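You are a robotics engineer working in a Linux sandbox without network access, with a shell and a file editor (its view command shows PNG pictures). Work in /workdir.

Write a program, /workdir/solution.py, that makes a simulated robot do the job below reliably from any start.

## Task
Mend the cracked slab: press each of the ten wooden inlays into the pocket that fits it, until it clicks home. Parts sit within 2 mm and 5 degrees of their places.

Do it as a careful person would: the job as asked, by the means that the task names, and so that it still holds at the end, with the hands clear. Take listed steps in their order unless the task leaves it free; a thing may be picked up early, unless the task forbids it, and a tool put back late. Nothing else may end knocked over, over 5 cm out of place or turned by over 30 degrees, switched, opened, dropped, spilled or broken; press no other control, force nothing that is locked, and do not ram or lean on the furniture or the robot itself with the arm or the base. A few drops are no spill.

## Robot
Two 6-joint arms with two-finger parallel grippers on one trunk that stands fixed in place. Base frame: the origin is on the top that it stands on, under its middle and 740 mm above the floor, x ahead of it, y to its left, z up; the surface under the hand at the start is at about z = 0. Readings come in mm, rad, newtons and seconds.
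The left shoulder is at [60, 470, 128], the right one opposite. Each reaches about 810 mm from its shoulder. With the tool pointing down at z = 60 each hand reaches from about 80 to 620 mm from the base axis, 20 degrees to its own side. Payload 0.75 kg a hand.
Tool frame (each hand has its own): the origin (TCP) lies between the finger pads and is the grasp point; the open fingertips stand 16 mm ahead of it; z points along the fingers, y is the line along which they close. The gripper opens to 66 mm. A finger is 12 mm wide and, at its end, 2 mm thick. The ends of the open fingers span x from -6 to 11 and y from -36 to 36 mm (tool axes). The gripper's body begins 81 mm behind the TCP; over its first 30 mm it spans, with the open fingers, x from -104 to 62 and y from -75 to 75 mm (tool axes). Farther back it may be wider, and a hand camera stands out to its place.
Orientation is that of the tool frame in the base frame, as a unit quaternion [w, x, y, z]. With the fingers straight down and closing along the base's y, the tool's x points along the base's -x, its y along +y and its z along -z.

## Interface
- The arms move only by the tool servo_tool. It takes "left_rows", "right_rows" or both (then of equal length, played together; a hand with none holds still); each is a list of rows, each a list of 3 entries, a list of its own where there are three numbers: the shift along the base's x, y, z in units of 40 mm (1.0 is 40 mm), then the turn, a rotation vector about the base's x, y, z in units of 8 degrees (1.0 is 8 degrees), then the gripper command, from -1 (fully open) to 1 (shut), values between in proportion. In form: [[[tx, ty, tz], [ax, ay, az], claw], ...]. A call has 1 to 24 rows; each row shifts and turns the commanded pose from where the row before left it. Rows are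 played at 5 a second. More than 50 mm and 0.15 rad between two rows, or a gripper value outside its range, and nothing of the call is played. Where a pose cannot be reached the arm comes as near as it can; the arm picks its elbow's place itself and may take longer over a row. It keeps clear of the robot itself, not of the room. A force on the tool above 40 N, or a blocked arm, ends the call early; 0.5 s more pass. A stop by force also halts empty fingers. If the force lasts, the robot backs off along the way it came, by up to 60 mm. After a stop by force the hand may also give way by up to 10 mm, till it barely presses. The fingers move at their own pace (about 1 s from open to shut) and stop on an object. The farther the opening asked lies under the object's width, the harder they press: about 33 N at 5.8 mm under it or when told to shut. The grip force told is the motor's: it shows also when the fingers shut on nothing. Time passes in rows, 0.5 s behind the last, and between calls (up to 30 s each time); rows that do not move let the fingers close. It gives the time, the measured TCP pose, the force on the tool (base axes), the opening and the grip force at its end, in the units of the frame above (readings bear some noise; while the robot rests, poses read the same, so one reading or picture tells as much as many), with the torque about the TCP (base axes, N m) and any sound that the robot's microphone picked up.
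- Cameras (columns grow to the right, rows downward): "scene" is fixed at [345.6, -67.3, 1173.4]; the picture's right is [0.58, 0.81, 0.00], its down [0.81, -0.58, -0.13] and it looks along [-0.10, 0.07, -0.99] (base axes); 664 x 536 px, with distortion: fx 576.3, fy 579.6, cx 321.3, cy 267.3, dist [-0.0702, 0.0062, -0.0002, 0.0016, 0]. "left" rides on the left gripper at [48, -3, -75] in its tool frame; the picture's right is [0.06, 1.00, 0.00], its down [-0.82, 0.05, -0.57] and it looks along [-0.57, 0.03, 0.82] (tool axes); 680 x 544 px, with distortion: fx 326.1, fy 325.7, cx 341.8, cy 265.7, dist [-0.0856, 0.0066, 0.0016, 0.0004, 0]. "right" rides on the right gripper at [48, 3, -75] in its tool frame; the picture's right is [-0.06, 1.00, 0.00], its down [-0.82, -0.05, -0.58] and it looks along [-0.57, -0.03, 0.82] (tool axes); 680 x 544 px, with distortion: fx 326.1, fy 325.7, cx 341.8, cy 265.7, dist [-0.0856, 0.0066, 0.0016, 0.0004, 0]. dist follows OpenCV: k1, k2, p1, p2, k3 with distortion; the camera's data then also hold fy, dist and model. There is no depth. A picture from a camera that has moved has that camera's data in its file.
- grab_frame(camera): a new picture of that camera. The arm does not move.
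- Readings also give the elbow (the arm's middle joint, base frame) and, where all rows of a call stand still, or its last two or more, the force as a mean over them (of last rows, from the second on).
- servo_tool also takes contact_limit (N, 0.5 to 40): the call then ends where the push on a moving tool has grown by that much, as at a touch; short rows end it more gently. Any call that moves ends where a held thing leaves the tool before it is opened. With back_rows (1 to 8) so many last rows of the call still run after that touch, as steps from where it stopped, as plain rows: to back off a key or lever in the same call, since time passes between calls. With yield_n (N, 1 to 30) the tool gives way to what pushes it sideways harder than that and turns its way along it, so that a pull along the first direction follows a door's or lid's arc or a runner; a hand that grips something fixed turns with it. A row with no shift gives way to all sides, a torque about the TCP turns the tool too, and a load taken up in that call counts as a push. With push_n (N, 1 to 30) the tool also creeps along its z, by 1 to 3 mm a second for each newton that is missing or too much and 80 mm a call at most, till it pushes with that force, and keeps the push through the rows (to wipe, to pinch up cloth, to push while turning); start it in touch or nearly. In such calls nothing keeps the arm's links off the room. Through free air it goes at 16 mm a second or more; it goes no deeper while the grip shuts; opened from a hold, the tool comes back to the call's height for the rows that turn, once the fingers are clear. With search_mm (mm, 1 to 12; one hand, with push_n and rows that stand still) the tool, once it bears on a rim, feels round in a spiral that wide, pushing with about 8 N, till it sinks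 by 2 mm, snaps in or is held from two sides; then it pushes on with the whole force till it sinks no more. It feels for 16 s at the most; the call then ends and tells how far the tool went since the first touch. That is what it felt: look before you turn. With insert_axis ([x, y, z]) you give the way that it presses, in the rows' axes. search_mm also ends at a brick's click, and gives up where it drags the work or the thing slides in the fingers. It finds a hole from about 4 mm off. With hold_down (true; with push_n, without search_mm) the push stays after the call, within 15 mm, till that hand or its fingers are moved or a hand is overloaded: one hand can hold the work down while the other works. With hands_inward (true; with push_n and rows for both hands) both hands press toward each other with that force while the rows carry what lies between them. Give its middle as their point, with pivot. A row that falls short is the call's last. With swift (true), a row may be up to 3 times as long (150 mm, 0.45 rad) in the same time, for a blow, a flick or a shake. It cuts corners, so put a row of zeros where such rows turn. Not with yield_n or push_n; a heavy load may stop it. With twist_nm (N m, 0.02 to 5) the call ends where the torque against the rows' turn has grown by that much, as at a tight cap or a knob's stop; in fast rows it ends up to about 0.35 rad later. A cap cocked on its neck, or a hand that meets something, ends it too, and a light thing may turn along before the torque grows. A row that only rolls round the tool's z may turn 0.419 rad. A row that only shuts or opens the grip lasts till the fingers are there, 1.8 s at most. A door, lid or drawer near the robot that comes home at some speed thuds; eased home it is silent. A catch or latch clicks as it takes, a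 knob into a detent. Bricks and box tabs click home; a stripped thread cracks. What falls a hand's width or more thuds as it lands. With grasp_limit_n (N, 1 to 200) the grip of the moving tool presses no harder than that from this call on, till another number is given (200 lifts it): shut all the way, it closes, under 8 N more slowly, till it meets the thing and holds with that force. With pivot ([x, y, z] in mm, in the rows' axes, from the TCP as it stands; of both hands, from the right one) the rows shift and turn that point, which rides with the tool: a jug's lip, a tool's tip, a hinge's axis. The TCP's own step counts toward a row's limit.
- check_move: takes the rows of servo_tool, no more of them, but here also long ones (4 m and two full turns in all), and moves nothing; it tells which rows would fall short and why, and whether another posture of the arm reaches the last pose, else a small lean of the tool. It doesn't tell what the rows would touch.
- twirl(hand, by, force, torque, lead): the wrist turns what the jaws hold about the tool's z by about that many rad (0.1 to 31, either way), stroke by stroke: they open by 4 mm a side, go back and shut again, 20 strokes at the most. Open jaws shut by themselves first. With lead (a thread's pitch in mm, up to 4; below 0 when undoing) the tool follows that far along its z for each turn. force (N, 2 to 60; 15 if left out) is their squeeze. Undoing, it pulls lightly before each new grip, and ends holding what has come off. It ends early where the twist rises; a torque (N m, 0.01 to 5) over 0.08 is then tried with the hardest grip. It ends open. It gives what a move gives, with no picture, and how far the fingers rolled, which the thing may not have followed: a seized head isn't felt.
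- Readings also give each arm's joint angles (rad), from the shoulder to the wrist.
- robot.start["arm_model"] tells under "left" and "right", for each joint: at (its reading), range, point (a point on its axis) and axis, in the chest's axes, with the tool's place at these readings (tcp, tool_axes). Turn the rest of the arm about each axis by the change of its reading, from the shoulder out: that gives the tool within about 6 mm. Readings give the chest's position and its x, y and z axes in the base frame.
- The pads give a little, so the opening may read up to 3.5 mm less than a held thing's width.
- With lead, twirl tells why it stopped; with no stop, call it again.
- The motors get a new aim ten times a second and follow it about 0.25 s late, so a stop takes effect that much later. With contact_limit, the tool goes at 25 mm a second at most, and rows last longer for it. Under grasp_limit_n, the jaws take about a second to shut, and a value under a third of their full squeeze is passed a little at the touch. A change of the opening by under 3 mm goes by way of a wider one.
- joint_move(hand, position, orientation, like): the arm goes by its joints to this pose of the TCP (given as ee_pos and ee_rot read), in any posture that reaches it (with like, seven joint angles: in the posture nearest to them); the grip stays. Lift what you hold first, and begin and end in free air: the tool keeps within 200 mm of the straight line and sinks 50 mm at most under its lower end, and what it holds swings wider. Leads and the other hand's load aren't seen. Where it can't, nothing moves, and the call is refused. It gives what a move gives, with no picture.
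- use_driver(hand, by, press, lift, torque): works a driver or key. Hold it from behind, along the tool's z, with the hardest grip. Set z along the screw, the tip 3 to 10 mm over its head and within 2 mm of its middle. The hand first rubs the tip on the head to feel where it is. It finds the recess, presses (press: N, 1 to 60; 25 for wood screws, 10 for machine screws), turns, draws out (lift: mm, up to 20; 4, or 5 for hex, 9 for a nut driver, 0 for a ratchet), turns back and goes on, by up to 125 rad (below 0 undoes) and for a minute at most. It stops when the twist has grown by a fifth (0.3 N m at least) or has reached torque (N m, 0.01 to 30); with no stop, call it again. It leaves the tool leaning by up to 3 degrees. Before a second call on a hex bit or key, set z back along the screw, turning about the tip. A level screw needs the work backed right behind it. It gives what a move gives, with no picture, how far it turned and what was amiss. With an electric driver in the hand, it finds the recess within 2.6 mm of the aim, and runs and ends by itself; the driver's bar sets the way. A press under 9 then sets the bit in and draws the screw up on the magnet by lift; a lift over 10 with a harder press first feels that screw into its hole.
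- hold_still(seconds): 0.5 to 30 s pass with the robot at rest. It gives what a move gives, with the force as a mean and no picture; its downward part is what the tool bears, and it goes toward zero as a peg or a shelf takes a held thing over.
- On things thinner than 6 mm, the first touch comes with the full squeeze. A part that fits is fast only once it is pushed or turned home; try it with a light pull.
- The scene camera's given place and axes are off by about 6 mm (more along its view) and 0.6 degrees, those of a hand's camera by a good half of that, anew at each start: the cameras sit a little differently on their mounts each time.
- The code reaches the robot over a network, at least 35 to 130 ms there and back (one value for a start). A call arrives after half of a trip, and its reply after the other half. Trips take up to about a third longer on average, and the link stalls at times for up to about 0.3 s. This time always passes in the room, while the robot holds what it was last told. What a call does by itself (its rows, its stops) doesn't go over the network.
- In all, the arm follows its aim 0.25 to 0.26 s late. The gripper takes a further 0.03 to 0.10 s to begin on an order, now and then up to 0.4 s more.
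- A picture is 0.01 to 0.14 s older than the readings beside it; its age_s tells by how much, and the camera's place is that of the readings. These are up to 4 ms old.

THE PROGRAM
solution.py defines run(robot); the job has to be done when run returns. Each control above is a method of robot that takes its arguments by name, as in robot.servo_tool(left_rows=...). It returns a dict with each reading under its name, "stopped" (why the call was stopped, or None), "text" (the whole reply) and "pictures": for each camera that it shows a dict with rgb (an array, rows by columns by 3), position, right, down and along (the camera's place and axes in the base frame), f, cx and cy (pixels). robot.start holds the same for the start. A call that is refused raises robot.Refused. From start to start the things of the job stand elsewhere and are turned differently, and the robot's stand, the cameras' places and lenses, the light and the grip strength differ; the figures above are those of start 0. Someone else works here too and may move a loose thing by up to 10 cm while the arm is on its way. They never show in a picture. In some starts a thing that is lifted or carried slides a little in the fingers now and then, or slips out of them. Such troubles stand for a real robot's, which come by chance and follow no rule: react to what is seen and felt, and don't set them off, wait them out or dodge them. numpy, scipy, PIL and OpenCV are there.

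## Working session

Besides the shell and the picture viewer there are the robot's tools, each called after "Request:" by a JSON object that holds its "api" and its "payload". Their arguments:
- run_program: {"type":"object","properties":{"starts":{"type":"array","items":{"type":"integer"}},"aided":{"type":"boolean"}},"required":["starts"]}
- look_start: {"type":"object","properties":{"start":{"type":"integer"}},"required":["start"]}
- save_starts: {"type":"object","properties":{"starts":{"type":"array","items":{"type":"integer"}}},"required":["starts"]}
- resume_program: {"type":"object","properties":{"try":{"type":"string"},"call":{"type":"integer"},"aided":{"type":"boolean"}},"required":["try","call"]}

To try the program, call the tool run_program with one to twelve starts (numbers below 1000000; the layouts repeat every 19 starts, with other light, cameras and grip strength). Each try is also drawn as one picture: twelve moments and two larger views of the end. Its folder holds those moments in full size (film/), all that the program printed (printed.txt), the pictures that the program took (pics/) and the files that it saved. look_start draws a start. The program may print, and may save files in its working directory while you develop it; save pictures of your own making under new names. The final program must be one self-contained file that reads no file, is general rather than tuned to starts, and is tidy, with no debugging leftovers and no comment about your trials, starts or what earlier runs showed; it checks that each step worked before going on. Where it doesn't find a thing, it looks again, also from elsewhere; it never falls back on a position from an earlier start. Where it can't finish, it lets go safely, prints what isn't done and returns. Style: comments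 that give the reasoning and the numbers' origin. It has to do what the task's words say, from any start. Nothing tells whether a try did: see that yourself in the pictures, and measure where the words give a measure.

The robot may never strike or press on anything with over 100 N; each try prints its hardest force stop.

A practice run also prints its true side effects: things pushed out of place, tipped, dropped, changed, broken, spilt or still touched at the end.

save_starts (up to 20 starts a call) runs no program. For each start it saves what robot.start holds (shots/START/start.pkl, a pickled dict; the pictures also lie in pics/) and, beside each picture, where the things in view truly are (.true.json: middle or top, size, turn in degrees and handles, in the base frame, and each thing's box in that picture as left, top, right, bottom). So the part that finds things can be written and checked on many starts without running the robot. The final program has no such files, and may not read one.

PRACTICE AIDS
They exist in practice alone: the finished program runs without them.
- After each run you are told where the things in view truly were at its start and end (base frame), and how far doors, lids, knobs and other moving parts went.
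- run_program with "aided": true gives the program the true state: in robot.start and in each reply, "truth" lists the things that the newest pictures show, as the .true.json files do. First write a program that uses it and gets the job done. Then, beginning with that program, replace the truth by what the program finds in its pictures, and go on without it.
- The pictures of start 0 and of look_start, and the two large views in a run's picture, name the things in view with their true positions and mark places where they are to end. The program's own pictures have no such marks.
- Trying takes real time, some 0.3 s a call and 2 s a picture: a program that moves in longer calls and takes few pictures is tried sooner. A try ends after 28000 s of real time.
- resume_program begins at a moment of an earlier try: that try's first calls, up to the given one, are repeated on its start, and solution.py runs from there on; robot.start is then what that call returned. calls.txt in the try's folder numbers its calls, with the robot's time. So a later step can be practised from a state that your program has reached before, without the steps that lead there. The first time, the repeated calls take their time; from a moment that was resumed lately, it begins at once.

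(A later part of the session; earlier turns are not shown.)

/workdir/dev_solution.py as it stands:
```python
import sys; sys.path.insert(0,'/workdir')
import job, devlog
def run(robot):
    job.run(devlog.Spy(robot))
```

```bash
cd /workdir; ls; wc -l vis.py arm.py plan.py job.py devlog.py dev_solution.py; cat vis.py
```

```text
__pycache__
arm.py
ba.py
ba2.pkl
ba2.py
cal1.py
cal2.py
cal3.pkl
col.py
dev.py
dev_solution.py
devlog.py
fing.py
job.py
lay.py
ortho.npy
pics
plan.py
plot.py
runs
shots
sid.py
sid2.py
sid3.py
solution.py
start0
t1.py
t2.py
t3.py
t4.py
tp.py
tr.py
tr2.py
v
vis.py
xs.npy
  751 vis.py
  286 arm.py
  249 plan.py
  359 job.py
   68 devlog.py
    4 dev_solution.py
 1717 total
import itertools
from dataclasses import dataclass
from functools import cached_property

import cv2
import numpy as np
from scipy.interpolate import CubicSpline
from scipy.spatial import ConvexHull
from scipy.spatial.transform import Rotation

# ---------------------------------------------------------------------------
# Rigid poses: 4 x 4 matrices, mm and rad
# ---------------------------------------------------------------------------
DEG = np.pi / 180


def pose(shift=(0, 0, 0), turn=(0, 0, 0)):
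    T = np.eye(4)
    T[:3, :3] = Rotation.from_rotvec(np.array(turn, float)).as_matrix()
    T[:3, 3] = shift
    return T


def inv(T):
    out = np.eye(4)
    out[:3, :3] = T[:3, :3].T
    out[:3, 3] = -T[:3, :3].T @ T[:3, 3]
    return out


def apply(T, points):
    return np.asarray(points, float) @ T[:3, :3].T + T[:3, 3]


def placed(poses, points):
    """The points under each of many poses."""
    return points @ poses[:, :3, :3].transpose(0, 2, 1) + poses[:, None, :3, 3]


def steps(limit, step):
    return np.arange(-int(limit / step), int(limit / step) + 1) * step


def poses_round(x=(0,), y=(0,), z=(0,), pitch=(0,), yaw=(0,)):
    """Every combination of these shifts (mm) and turns (degrees)."""
    turns = np.array([pose(turn=(0, a * DEG, b * DEG)) for a in pitch for b in yaw])
    poses = np.repeat(turns[None], len(x) * len(y) * len(z), 0)
    poses[:, :, :3, 3] = np.array(list(itertools.product(x, y, z)))[:, None]
    return poses.reshape(-1, 4, 4)


def turn_of(T):
    return Rotation.from_matrix(T[:3, :3]).as_rotvec()


def six(T):
    """Shift and rotation vector of a pose, as one vector."""
    return np.r_[T[:3, 3], turn_of(T)]


def unit(v):
    return v / (np.linalg.norm(v, axis=-1, keepdims=True) + 1e-12)


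# ---------------------------------------------------------------------------
# The drawing of the work, measured in rectified hand-camera pictures
# ---------------------------------------------------------------------------
INLAY_HEIGHT = 22.0
CHAMFER = 1.0
SLAB_TOP = 30.0
SLAB_HALF_LENGTH = 220.0
POCKET_DEPTH = 12.0
PLAY = 0.3            # between an inlay and its pocket, on each side


@dataclass(frozen=True)
class Kind:
    """An inlay's shape, and its pocket's middle on the slab (x across, y along)."""
    name: str
    length: float
    width: float
    waist: float      # 0 for a round inlay
    pocket: tuple

    @property
    def round(self):
        return self.waist == 0

    def outline(self, grow=0.0):
        """Corners of the outline, anticlockwise, with the length along x."""
        if self.round:
            a = np.arange(40) * np.pi / 20
            return (self.width / 2 + grow) * np.c_[np.cos(a), np.sin(a)]
        slope = (self.width - self.waist) / self.length
        side = grow * np.hypot(1, slope)
        x, y, w = self.length / 2 + grow, self.width / 2 + side + slope * grow, self.waist / 2 + side
        return np.array([[x, y], [0, w], [-x, y], [-x, -y], [0, -w], [x, -y]])


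KINDS = [
    Kind("butterfly 40", 40, 19.2, 7.9, (1.3, -128.0)),
    Kind("butterfly 56", 56, 20.2, 8.3, (2.1, -80.0)),
    Kind("butterfly 72", 72, 30.2, 12.5, (11.5, -28.0)),
    Kind("butterfly 48", 48, 24.2, 9.9, (-3.9, 23.85)),
    Kind("butterfly 80", 80, 23.3, 9.6, (-4.7, 75.75)),
    Kind("butterfly 64", 64, 27.3, 11.2, (-12.1, 129.7)),
    Kind("butterfly 88", 88, 31.3, 12.8, (3.9, 184.7)),
    Kind("round 22", 22, 22, 0, (-40.7, -175.95)),
    Kind("round 30", 30, 30, 0, (41.1, -181.95)),
    Kind("round 16", 16, 16, 0, (63.1, 21.8)),
]

# Borders of the pale sapwood bands (x at even steps from y = -220 to 220), with
# the way towards the pale side, and those of the blue crack (y = -156 to 220).
BAND_BORDERS = [
    (1, [-93.8, -96.1, -97.6, -97.8, -96.1, -93.8, -91.6, -90.5, -90.0, -89.8, -88.7,
         -86.9, -85.6, -85.8, -87.6, -90.3, -92.6, -93.7, -93.7, -94.3, -95.1]),
    (-1, [86.9, 87.7, 88.1, 88.2, 89.5, 91.6, 94.3, 96.0, 96.1, 94.8, 93.0,
          91.8, 91.2, 90.9, 90.0, 87.8, 85.5, 83.8, 83.9, 85.6, 87.6]),
]
BAND_WIDTH = 10.0
CRACK_BORDERS = [
    (1, [-5.9, -1.5, 0.5, 0.3, -0.1, 0.8, 4.2, 7.8, 10.2, 9.2, 4.5, -0.6, -6.2,
         -7.6, -7.4, -7.2, -6.9, -10.4, -12.6, -14.5, -13.1, -7.4, -2.9, 3.1, 3.7, 2.8]),
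    (-1, [-3.8, 0.5, 2.4, 2.3, 1.8, 3.2, 6.1, 10.5, 12.8, 11.9, 8.1, 1.8, -1.9,
          -4.4, -3.8, -2.2, -3.5, -4.9, -8.7, -9.7, -7.4, -3.3, 4.2, 7.5, 10.1, 9.1]),
]

# Mixes of red, green and blue that grow across an edge.
REDDER = (1.0, 0.0, 0.0)
BRIGHTER = (0.4, 0.4, 0.2)
BLUER = (-0.7, 0.0, 0.7)
GREENER = (-0.8, 0.8, 0.0)
ANY_CHANGE = (0.0, 0.0, 0.0)


@dataclass
class Edges:
    """Points on a thing's edges, in its own frame."""
    at: np.ndarray
    along: np.ndarray
    across: np.ndarray    # towards the side where the colour mix is greater
    mix: np.ndarray
    blur: np.ndarray      # how unsure the edge's place is, in pixels

    @staticmethod
    def make(at, along, across, mix, blur=0.3):
        at = np.asarray(at, float)
        wide = [np.broadcast_to(np.asarray(v, float), at.shape) for v in (along, across, mix)]
        return Edges(at, *wide, np.full(len(at), blur))

    @staticmethod
    def line(a, b, across, mix, step=2.0, margin=1.5, blur=0.3):
        a, b = np.asarray(a, float), np.asarray(b, float)
        length = np.linalg.norm(b - a)
        s = np.linspace(margin, length - margin, max(2, int((length - 2 * margin) / step) + 1))
        return Edges.make(a + s[:, None] * unit(b - a), unit(b - a), across, mix, blur)

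    @staticmethod
    def join(parts):
        return Edges(*(np.concatenate(column) for column in zip(*(vars(p).values() for p in parts))))

    def pick(self, which):
        return Edges(*(column[which] for column in vars(self).values()))

    def moved(self, T):
        R = T[:3, :3].T
        return Edges(apply(T, self.at), self.along @ R, self.across @ R, self.mix, self.blur)


def lifted(xy, z):
    return np.c_[xy, np.full(len(xy), float(z))]


def rim(kind, grow, z, mix, step=2.0, blur=0.3):
    """The outline of an inlay or pocket at one height; 'across' points outward."""
    if kind.round:
        radius = kind.width / 2 + grow
        a = np.linspace(0, 2 * np.pi, int(2 * np.pi * radius / min(step, 1.5)), endpoint=False)
        out = lifted(np.c_[np.cos(a), np.sin(a)], 0)
        return Edges.make(radius * out + (0, 0, z), np.cross((0, 0, 1), out), out, mix, blur)
    corners = lifted(kind.outline(grow), z)
    return Edges.join([Edges.line(a, b, unit(np.cross(b - a, (0, 0, 1))), mix, step, blur=blur)
                       for a, b in zip(corners, np.roll(corners, -1, 0))])


def curve(knots, y0, y1, y, side, mix, blur):
    spline = CubicSpline(np.linspace(y0, y1, len(knots)), knots)
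    along = unit(lifted(np.c_[spline(y, 1), np.ones(len(y))], 0))
    return Edges.make(lifted(np.c_[spline(y), y], 0), along, side * np.cross(along, (0, 0, 1)), mix, blur)


def slab_edges(eye, filled=()):
    """Lines on the slab's top, which is the plane z = 0 of the slab's frame."""
    parts = [rim(k, PLAY, 0, REDDER).moved(pose((*k.pocket, 0))) for k in KINDS if k not in filled]
    y = np.arange(-215, 216, 4.0)
    for side, knots in BAND_BORDERS:
        parts.append(curve(knots, -220, 220, y, side, REDDER, 0.5))
        parts.append(curve(np.add(knots, side * BAND_WIDTH), -220, 220, y, -side, BRIGHTER, 1.5))
    y = np.array([v for v in np.arange(-150, 218, 2.5)
                  if all(abs(v - k.pocket[1]) > k.waist / 2 + 3 for k in KINDS if not k.round)])
    parts += [curve(knots, -156, 220, y, side, BLUER, 0.4) for side, knots in CRACK_BORDERS]
    for side in (-1, 1):
        # From beyond the end, its sawn face shows, and the green begins at its foot.
        end = side * SLAB_HALF_LENGTH
        z = 0 if side * eye[1] < SLAB_HALF_LENGTH else -SLAB_TOP
        parts.append(Edges.line((-82, end, z), (76, end, z), (0, side, 0), GREENER, 3.0, blur=0.5))
    return Edges.join(parts)


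# ---------------------------------------------------------------------------
# Pictures, and fitting a thing's edges to them
# ---------------------------------------------------------------------------
class View:
    ray_tables = {}

    def __init__(self, picture):
        self.rgb = np.asarray(picture["rgb"]).astype(np.float32)
        self.focal = np.array([picture["f"], picture.get("fy", picture["f"])], float)
        self.middle = np.array([picture["cx"], picture["cy"]], float)
        self.dist = np.asarray(picture.get("dist", np.zeros(5)), float)
        self.told = np.eye(4)     # the camera's pose as the robot reckons it
        self.told[:3, :3] = Rotation.from_matrix(
            np.array([picture[axis] for axis in ("right", "down", "along")]).T).as_matrix()
        self.told[:3, 3] = picture["position"]
        self.camera = self.told   # the best knowledge of that pose
        self.blocked = np.zeros(self.rgb.shape[:2], np.uint8)

    def project(self, points):
        """Pixels of points given in the camera's frame."""
        k1, k2, p1, p2, k3 = self.dist
        z = np.maximum(points[..., 2], 1.0)
        x, y = points[..., 0] / z, points[..., 1] / z
        r2 = np.minimum(x * x + y * y, 3.5)    # the lens model holds no farther out
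        k = 1 + r2 * (k1 + r2 * (k2 + r2 * k3))
        return np.stack([x * k + 2 * p1 * x * y + p2 * (r2 + 2 * x * x),
                         y * k + 2 * p2 * x * y + p1 * (r2 + 2 * y * y)], -1) * self.focal + self.middle

    def pixels(self, points):
        """Pixels of points given in the base frame."""
        return self.project(apply(inv(self.camera), points))

    @cached_property
    def rays(self):
        """Each pixel's line of sight in the camera's frame; worked out once for a lens."""
        lens = (*self.focal, *self.middle, *self.dist)
        if lens not in self.ray_tables:
            seen = (np.dstack(np.indices(self.blocked.shape)[::-1]) - self.middle) / self.focal
            ray = np.dstack([seen, np.ones(self.blocked.shape)])
            for _ in range(8):
                ray[..., :2] += seen - (self.project(ray) - self.middle) / self.focal
            self.ray_tables[lens] = ray.astype(np.float32)
        return self.ray_tables[lens]

    def ground(self, z):
        """For each pixel, the x and y where its line of sight meets a level plane."""
        rays = self.rays @ self.camera[:3, :3].T.astype(np.float32)
        return self.camera[:2, 3] + rays[..., :2] * (z - self.camera[2, 3]) / np.minimum(rays[..., 2:], -1e-3)

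    def plan(self, image, middle, z, half, step=1.0):
        """A square of the picture as seen from above: rows along x, columns along y."""
        ticks = np.arange(-half, half + step / 2, step)
        x, y = np.meshgrid(middle[0] + ticks, middle[1] + ticks, indexing="ij")
        pixels = self.pixels(np.dstack([x, y, np.full_like(x, z)])).astype(np.float32)
        return cv2.remap(image.astype(np.float32), pixels, None, cv2.INTER_LINEAR)

    @cached_property
    def colours(self):
        """Where the green table shows, and how much each pixel looks like wood.

        The table's own colour serves as white balance. Against it the woods reach
        0.3 to 0.6, or half of that in shade, and the grey robot stays under 0.1.
        """
        smooth = cv2.GaussianBlur(self.rgb, (0, 0), 0.8) + 4
        green = cv2.GaussianBlur(np.log(smooth) @ np.float32([-1, 2, -1]), (0, 0), 1)
        lit = smooth[..., 1] > 55
        table = lit & (green > np.percentile(green[lit], 92) - 0.15)
        r, g, b = np.moveaxis(smooth / np.median(smooth[table], 0), -1, 0)
        return table, r - g - 0.6 * np.maximum(b - g, 0)

    def shows(self, pixels, blocked=None, border=5):
        h, w = self.blocked.shape
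        u, v = np.moveaxis(np.rint(np.clip(pixels, -1, 9999)).astype(int), -1, 0)
        inside = (u >= border) & (u < w - border) & (v >= border) & (v < h - border)
        mask = self.blocked if blocked is None else blocked
        return inside & (mask[np.clip(v, 0, h - 1), np.clip(u, 0, w - 1)] == 0)

    def cover(self, solids, margin=0):
        """Mask of the pixels that convex solids (corners in the camera's frame) take up."""
        mask = np.zeros_like(self.blocked)
        for corners in solids:
            flat = (corners[:, :2] / np.maximum(corners[:, 2:], 1.0)).astype(np.float32)
            hull = cv2.convexHull(flat)[:, 0]
            t = np.linspace(0, 1, 8, endpoint=False)[:, None]
            border = np.concatenate([a + t * (b - a) for a, b in zip(hull, np.roll(hull, -1, 0))])
            pixels = np.clip(self.project(lifted(border, 1)), -3000, 3000)
            cv2.fillPoly(mask, [np.rint(pixels * 8).astype(np.int32)], 1, shift=3)
        if margin:
            mask = cv2.dilate(mask, cv2.getStructuringElement(cv2.MORPH_ELLIPSE, (2 * margin + 1,) * 2))
        return mask

    def trace(self, edges, T):
        """Pixels of the edge points, and the picture's direction across each edge."""
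        pixels = self.project(apply(T, edges.at))
        along = unit(self.project(apply(T, edges.at + 0.1 * edges.along)) - pixels)
        normal = along[:, ::-1] * (1, -1)
        side = self.project(apply(T, edges.at + 0.1 * edges.across)) - pixels
        return pixels, normal * np.where((side * normal).sum(1) < 0, -1, 1)[:, None]

    def seek(self, pixels, normal, mix, reach):
        """Distance along each normal to the edge that shows there, and its contrast."""
        s = np.arange(-reach - 1.5, reach + 1.6, 0.5)
        t = np.arange(-2, 3.0)
        grid = (pixels[:, None, None] + s[None, :, None, None] * normal[:, None, None]
                + t[None, None, :, None] * (normal[:, ::-1] * (1, -1))[:, None, None])
        grid = grid.reshape(len(pixels), -1, 2).astype(np.float32)
        profile = cv2.remap(self.rgb, grid, None, cv2.INTER_CUBIC, borderMode=cv2.BORDER_REPLICATE)
        profile = profile.reshape(len(pixels), len(s), len(t), 3).mean(2)
        step = profile[:, 4:] - profile[:, :-4]
        slope = np.where(mix.any(1)[:, None], (step * mix[:, None]).sum(2),
                         np.linalg.norm(step, axis=2) / 1.5)
        s = s[3:-3]
        before, here, after = slope[:, :-2], slope[:, 1:-1], slope[:, 2:]
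        # Of the peaks, a strong one near the expected place wins.
        merit = np.where((here >= before) & (here > after), here, 0) / (1 + (s / reach) ** 2)
        i, k = np.arange(len(pixels)), merit.argmax(1)
        a, b, c = before[i, k], here[i, k], after[i, k]
        shift = np.clip(0.25 * (a - c) / np.minimum(a - 2 * b + c, -1e-6), -0.25, 0.25)
        return s[k] + shift, np.where(merit[i, k] > 0, b, 0)
< truncated lines 374-503 >
... z in ((24, -40), (31, -52), (31, -72), (-32, -72)) for y in (5, 45)]
    return [(np.array(solid) + (0, opening / 2, 0)) * (1, side, 1)
            for solid in (blade, root) for side in (-1, 1)]


def find_mount(view, nominal, opening):
    """The camera's true pose on the hand, from where the fingers show."""
    edges = finger_edges(opening)
    shifts = itertools.product(np.arange(-12, 12.1, 2), repeat=3)
    guesses = best_guesses(view, edges, [inv(nominal) @ pose(s) for s in shifts], 3, 3)
    at_camera = carried(pose(nominal[:3, 3]))
    cov = at_camera @ spread(3.5, 0.3) @ at_camera.T
    return max((fit_edges(view, lambda _: edges, T, inv(nominal), cov, 9) for T in guesses),
               key=lambda fit: fit.count)


# ---------------------------------------------------------------------------
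# Inlays: the frame lies in the middle of the underside, x along the length
# ---------------------------------------------------------------------------
MIDDLE = pose((0, 0, INLAY_HEIGHT / 2))
FLIP = MIDDLE @ pose(turn=(np.pi, 0, 0)) @ inv(MIDDLE)    # an inlay looks the same either way up


def prism(kind, levels, step):
    """Corners and edges of a stack of outlines, and the normals of the two faces at each edge point."""
    rings = np.array([lifted(kind.outline(grow), z) for grow, z in levels])
    ahead = np.roll(rings, -1, 1)
    up = np.tile((0, 0, 1.0), (1, rings.shape[1], 1))
    faces = np.concatenate([-up, unit(np.cross(ahead - rings, np.roll(rings, -1, 0) - rings))[:-1], up])
    parts, sides = [], []

    def add(a, b, face, other):
        length = np.linalg.norm(b - a)
        parts.append(Edges.line(a, b, face + other, GREENER, step, min(step, 0.45 * length)))
        sides.append(np.tile([face, other], (len(parts[-1].at), 1, 1)))

    wall = len(levels) // 2
    for i in range(rings.shape[1]):
        for level in range(len(levels)):
            add(rings[level, i], ahead[level, i], faces[level, i], faces[level + 1, i])
        if kind.round or rings[0, i, 0] != 0:
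            add(rings[wall - 1, i], rings[wall, i], faces[wall, i - 1], faces[wall, i])
    return rings.reshape(-1, 3), Edges.join(parts), np.concatenate(sides)


class Shape:
    """An inlay as a prism with chamfered ends, and those of its edges that an eye sees."""

    def __init__(self, kind):
        self.kind = kind
        levels = [(-CHAMFER, 0), (0, CHAMFER), (0, INLAY_HEIGHT - CHAMFER), (-CHAMFER, INLAY_HEIGHT)]
        self.corners, self.edges, self.faces = prism(kind, levels, 1.2)
        self.is_shoulder = np.isclose(self.edges.at[:, 2], INLAY_HEIGHT - CHAMFER)
        self.solids = [self.corners] if kind.round else [self.corners[side * self.corners[:, 0] >= 0]
                                                         for side in (-1, 1)]
        self.walls = [walls_of(solid) for solid in self.solids]

    def seen_from(self, eye, mix=GREENER, creases=True):
        sight = eye - self.edges.at
        facing = np.einsum("nfk,nk->nf", self.faces, sight) > 0
        border = facing[:, 0] != facing[:, 1]
        # Where a side shows below the top, the chamfer between them is one broad step.
        crease = facing.all(1) & self.is_shoulder & creases
        edges = Edges(self.edges.at + crease[:, None] * 0.3 * (np.array([0, 0, 1]) - self.faces[:, 0]),
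                      self.edges.along, self.edges.across,
                      np.where(border[:, None], mix, ANY_CHANGE), np.where(border, 0.35, 1.2))
        # One wing may hide the other.
        return edges.pick((border | crease) & (self.kind.round | ~hides(self.walls, edges.at, eye, -0.35)))

    def cover(self, view, T, margin=0):
        return view.cover([apply(T, solid) for solid in self.solids], margin)

    def distance(self, points):
        """Roughly how far points, in the inlay's frame, lie outside it."""
        kind = self.kind
        x, y = np.abs(points[..., 0]), np.abs(points[..., 1])
        beside = (np.hypot(x, y) - kind.width / 2 if kind.round else
                  np.maximum(x - kind.length / 2, y - kind.waist / 2 - x * (kind.width - kind.waist) / kind.length))
        return np.maximum(beside, np.abs(points[..., 2] - INLAY_HEIGHT / 2) - INLAY_HEIGHT / 2)


SHAPES = {kind: Shape(kind) for kind in KINDS}


def fit_inlay(view, kind, prior, cov, guesses=None, mix=GREENER, reach=8, fingers=None):
    """Fit an inlay near the prior pose (camera frame), from the best of some guesses.

    A held inlay shows in front of the fingers too, so these are then given as solids.
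    """
    def edges_at(T):
        edges = SHAPES[kind].seen_from(inv(T)[:3, 3], mix)
        return edges if fingers is None else edges.pick(~hides(fingers, apply(T, edges.at), np.zeros(3), 1.2))

    blocked = None if fingers is None else np.zeros_like(view.blocked)
    starts = [prior]
    if guesses is not None:
        starts = best_guesses(view, edges_at(prior).pick(slice(None, None, 2)), guesses, 2.5, 3, blocked)
    return max((fit_edges(view, edges_at, T, prior, cov, reach, blocked) for T in starts), key=lambda fit: fit.count)


def find_fallen(view, kind, xy, half, relief, explained):
    """Find an inlay in any attitude, on any ground, within so many mm of a place.

    relief gives the height of the ground under points, and the mask 'explained' covers
    the edges of known things. Each guess is lowered till it rests on the ground; the
    best ones are varied and tried again.
    """
    _, edges, faces = prism(kind, [(-0.4, 0.4), (-0.4, INLAY_HEIGHT - 0.4)], 6.0)
    keep = np.arange(len(faces)) % (3 if kind.round else 1) == 0
    edges, faces = edges.pick(keep).moved(inv(MIDDLE)), faces[keep]
    edges.mix = 0 * edges.mix
    is_corner = (faces[:, 0] * faces[:, 1]).sum(1) < 0.5

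    def weigh(poses):
        eyes = -np.einsum("nji,nj->ni", poses[:, :3, :3], poses[:, :3, 3])
        facing = np.einsum("pfk,npk->npf", faces, eyes[:, None] - edges.at) > 0
        return (facing[..., 0] != facing[..., 1]) + 0.5 * (facing.all(2) & is_corner)

    def best(poses, blur, keep):
        for part in np.array_split(poses, len(poses) // 3000 + 1):
            points = placed(part, edges.at)
            part[:, 2, 3] += (relief(points) - points[..., 2]).max(1)
        return view.camera @ best_guesses(view, edges, inv(view.camera) @ poses, blur, keep, explained, weigh)

    ticks, yaws = steps(half, 3), np.arange(0, 180, 600 / max(kind.length, 40))
    attitudes = [((0, 0, 0), (0,) if kind.round else yaws), ((np.pi / 2, 0, 0), yaws)]
    attitudes += [] if kind.round else [((0, np.pi / 2, 0), np.arange(0, 180, 20))]
    poses = np.concatenate([best(poses_round(xy[0] + ticks, xy[1] + ticks, yaw=yaws) @ pose(turn=turn), 3.5, 40)
                            for turn, yaws in attitudes])
    random = np.random.default_rng(0)
    for mm, degrees, blur, keep in ((3, 16, 3.5, 80), (2, 8, 2.5, 40), (1, 4, 2, 8)):
        varied = np.repeat(poses, 9000 // len(poses), 0)
        turns = random.normal(0, degrees * DEG, (len(varied), 3)) * random.integers(0, 2, (len(varied), 3))
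        varied[:, :3, :3] = varied[:, :3, :3] @ Rotation.from_rotvec(turns).as_matrix()
        varied[:, :2, 3] += random.normal(0, mm, (len(varied), 2))
        poses = best(np.concatenate([poses, varied]), blur, keep)
    return max((refit_fallen(view, kind, T @ inv(MIDDLE), 3, 8) for T in poses), key=lambda fit: fit.count)


def refit_fallen(view, kind, T, mm, degrees):
    """Fit an inlay near a pose in the base frame, whatever its attitude and its background."""
    prior = inv(view.camera) @ T
    if inv(prior)[2, 3] < INLAY_HEIGHT / 2:
        prior = prior @ FLIP
    cov = carried(MIDDLE) @ spread(mm, degrees) @ carried(MIDDLE).T
    guesses = poses_round(steps(mm, 1), steps(mm, 1)) @ prior
    return fit_inlay(view, kind, prior, cov, guesses, ANY_CHANGE, 4)


# ---------------------------------------------------------------------------
# Finding the slab and the loose inlays
# ---------------------------------------------------------------------------
WOOD = 0.14


def seat(kind):
    """An inlay's pose in the slab's frame once it is home."""
    return pose((*kind.pocket, -POCKET_DEPTH))


def level(T, z):
    """The pose laid flat at this height."""
    return pose((*T[:2, 3], z), (0, 0, np.arctan2(T[1, 0] - T[0, 1], T[0, 0] + T[1, 1])))


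def beyond_slab(xy):
    """Roughly how far points (in the slab's frame) lie outside its outline."""
    x, y = xy[..., 0], xy[..., 1]
    low, high = (np.interp(y, np.linspace(-220, 220, len(knots)), knots) for _, knots in BAND_BORDERS)
    return np.maximum(np.maximum(low - x, x - high) - BAND_WIDTH, np.abs(y) - SLAB_HALF_LENGTH)


def fit_slab(view, slab, seated, cov, guesses=None, reach=9):
    """Fit the slab near a pose in the base frame; cov is that of the camera's own pose."""
    prior = inv(view.camera) @ slab
    eye = inv(prior)[:3, 3]
    edges = slab_edges(eye, seated)
    for kind in seated:
        edges = edges.pick(~hides(SHAPES[kind].walls, edges.at - seat(kind)[:3, 3], eye - seat(kind)[:3, 3], 1.5))
    for kind in seated:    # they stand proud, and have some play
        proud = SHAPES[kind].seen_from(eye - seat(kind)[:3, 3], ANY_CHANGE, creases=False).moved(seat(kind))
        proud.blur = proud.blur * 2.5
        edges = Edges.join([edges, proud.pick(proud.at[:, 2] > 1).pick(slice(None, None, 2))])
    starts = [prior]
    if guesses is not None:
        starts = best_guesses(view, edges.pick(slice(None, None, 4)), guesses, 3, 4)
    cov = carried(inv(prior)) @ cov @ carried(inv(prior)).T
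    return max((fit_edges(view, lambda _: edges, T, prior, cov, reach) for T in starts),
               key=lambda fit: fit.count)


def locate_slab(view, seated):
    """Find the slab anywhere on the table, as an oblong of wood with no wood round it."""
    step, half, middle = 5.0, 750, np.array([350.0, 0])
    table, wood = view.colours
    evidence = view.plan(np.float32(wood > WOOD) - table, middle, SLAB_TOP, half, step)
    ticks = np.arange(-280, 281, step)
    grid = lifted(np.dstack(np.meshgrid(ticks, ticks, indexing="ij")).reshape(-1, 2), 0)
    matches = []
    for yaw in np.arange(0, 180, 3) * DEG:
        outside = beyond_slab(apply(pose(turn=(0, 0, -yaw)), grid)).reshape(len(ticks), -1)
        template = np.float32(outside < 0) - 2 * np.float32((outside > 10) & (outside < 40))
        _, score, _, corner = cv2.minMaxLoc(cv2.matchTemplate(evidence, template, cv2.TM_CCORR))
        matches.append((score, yaw, *(middle - half - ticks[0] + step * np.array(corner[::-1]))))
    _, yaw, x, y = max(matches)
    fits = []
    for slab in (pose((x, y, SLAB_TOP), (0, 0, yaw + half_turn)) for half_turn in (0, np.pi)):
        guesses = [inv(view.camera) @ slab @ pose((dx, dy, 0), (0, 0, turn * DEG))
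                   for dx, dy in itertools.product(range(-12, 13, 3), repeat=2) for turn in (-3, -1.5, 0, 1.5, 3)]
        fits.append(fit_slab(view, slab, seated, spread(12, (0.5, 0.5, 3)), guesses, 6))
    return max(fits, key=lambda fit: fit.count)


@dataclass(eq=False)
class Piece:
    """A loose inlay as last seen."""
    kind: Kind
    T: np.ndarray
    likeness: float    # overlap of its outline with the wood in the picture, 0 to 1
    sharp: bool        # seen whole and from near, so that its kind is sure

    @property
    def middle(self):
        return (self.T @ MIDDLE)[:3, 3]

    @property
    def flat(self):
        return self.T[2, 2] > np.cos(6 * DEG)

    @property
    def plain(self):
        """Flat on the table, as the inlays are laid out."""
        return self.flat and self.T[2, 3] < 9


def match_outline(view, evidence, middle, kinds):
    """The inlay and pose whose outline best covers the wood in a plan of the picture.

    The evidence is 1 on wood, -1 off it and 0 where the view is blocked.
    """
    eye, half, size = view.camera[:3, 3], len(evidence) // 2, 60

    def trial(kind, yaw):
        T = pose((*middle[:2], 0), (0, 0, yaw))
        template = np.zeros((2 * size + 1,) * 2, np.uint8)
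        for solid in SHAPES[kind].solids:
            sight = apply(T, solid) - eye
            flat = eye + sight * (middle[2] - eye[2]) / sight[:, 2:] - middle + size
            hull = cv2.convexHull(np.rint(flat[:, 1::-1] * 16).astype(np.int32))
            cv2.fillConvexPoly(template, hull, 255, cv2.LINE_AA, 4)
        template = np.clip(template / np.float32(127.5) - 1, 0, 1)    # the fill spills half a pixel
        _, score, _, (column, row) = cv2.minMaxLoc(cv2.matchTemplate(evidence, template, cv2.TM_CCORR))
        shown = (np.abs(evidence[row:, column:][:2 * size + 1, :2 * size + 1]) > 0)
        whole = (template * shown).sum() / template.sum()
        # A slight cost for size prefers the smallest inlay that explains a half-hidden blob.
        return (score - 0.03 * template.sum(), kind, yaw, whole,
                pose((row + size - half, column + size - half, 0)) @ T)

    def best(trials):
        return max(trials, key=lambda t: t[0])

    coarse = [best(trial(kind, yaw) for yaw in np.arange(0, 1 if kind.round else 180, 12) * DEG) for kind in kinds]
    score, kind, _, whole, T = best(trial(kind, yaw + turn * DEG)
                                    for _, kind, yaw, _, _ in sorted(coarse, key=lambda t: -t[0])[:3]
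                                    for turn in (-6, -3, 0, 3, 6))
    return kind, T, score / np.maximum(evidence, 0).sum(), whole


def find_pieces(view, slab, borders, kinds):
    """The loose inlays that a picture shows on the table."""
    table, wood = view.colours
    ground = view.ground(INLAY_HEIGHT / 2)
    hidden = (view.blocked > 0) | (ground < borders[0] + 15).any(2) | (ground > borders[1] - 15).any(2)
    for z in (0, SLAB_TOP / 2, SLAB_TOP):
        hidden |= beyond_slab((view.ground(z) - slab[:2, 3]) @ slab[:2, :2]) < 5
    count, labels = cv2.connectedComponents(np.uint8((wood > WOOD) & ~hidden))
    pieces = []
    for label in np.flatnonzero(np.bincount(labels.ravel()) > 15)[1:]:
        blob = labels == label
        middle = np.r_[ground[blob].mean(0), INLAY_HEIGHT / 2]
        near = cv2.dilate(np.uint8(blob), np.ones((5, 5))) > 0
        ring = (cv2.dilate(np.uint8(blob), np.ones((13, 13))) > 0) & ~near
        if table[ring].mean() < 0.25 or np.ptp(ground[blob], axis=0).max() > 150:
            continue    # not on the table, or too large
        # Half-way between the table's colour and the inlay's lies its true border.
        share = np.clip((wood / np.percentile(wood[blob], 60) - 0.45) * 4, -1, 1)
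        evidence = view.plan(np.where(hidden, 0, np.where(near, share, -1)), middle, middle[2], 85)
        if cv2.erode(np.uint8(evidence > 0), np.ones((5, 5))).sum() < 25:
            continue    # a speck, or a sliver of the slab
        kind, T, likeness, whole = match_outline(view, evidence, middle, kinds)
        near_by = np.linalg.norm(middle - view.camera[:3, 3]) < 330
        pieces.append(Piece(kind, T, likeness, near_by and whole > 0.9 and likeness > 0.75))
    return pieces
```

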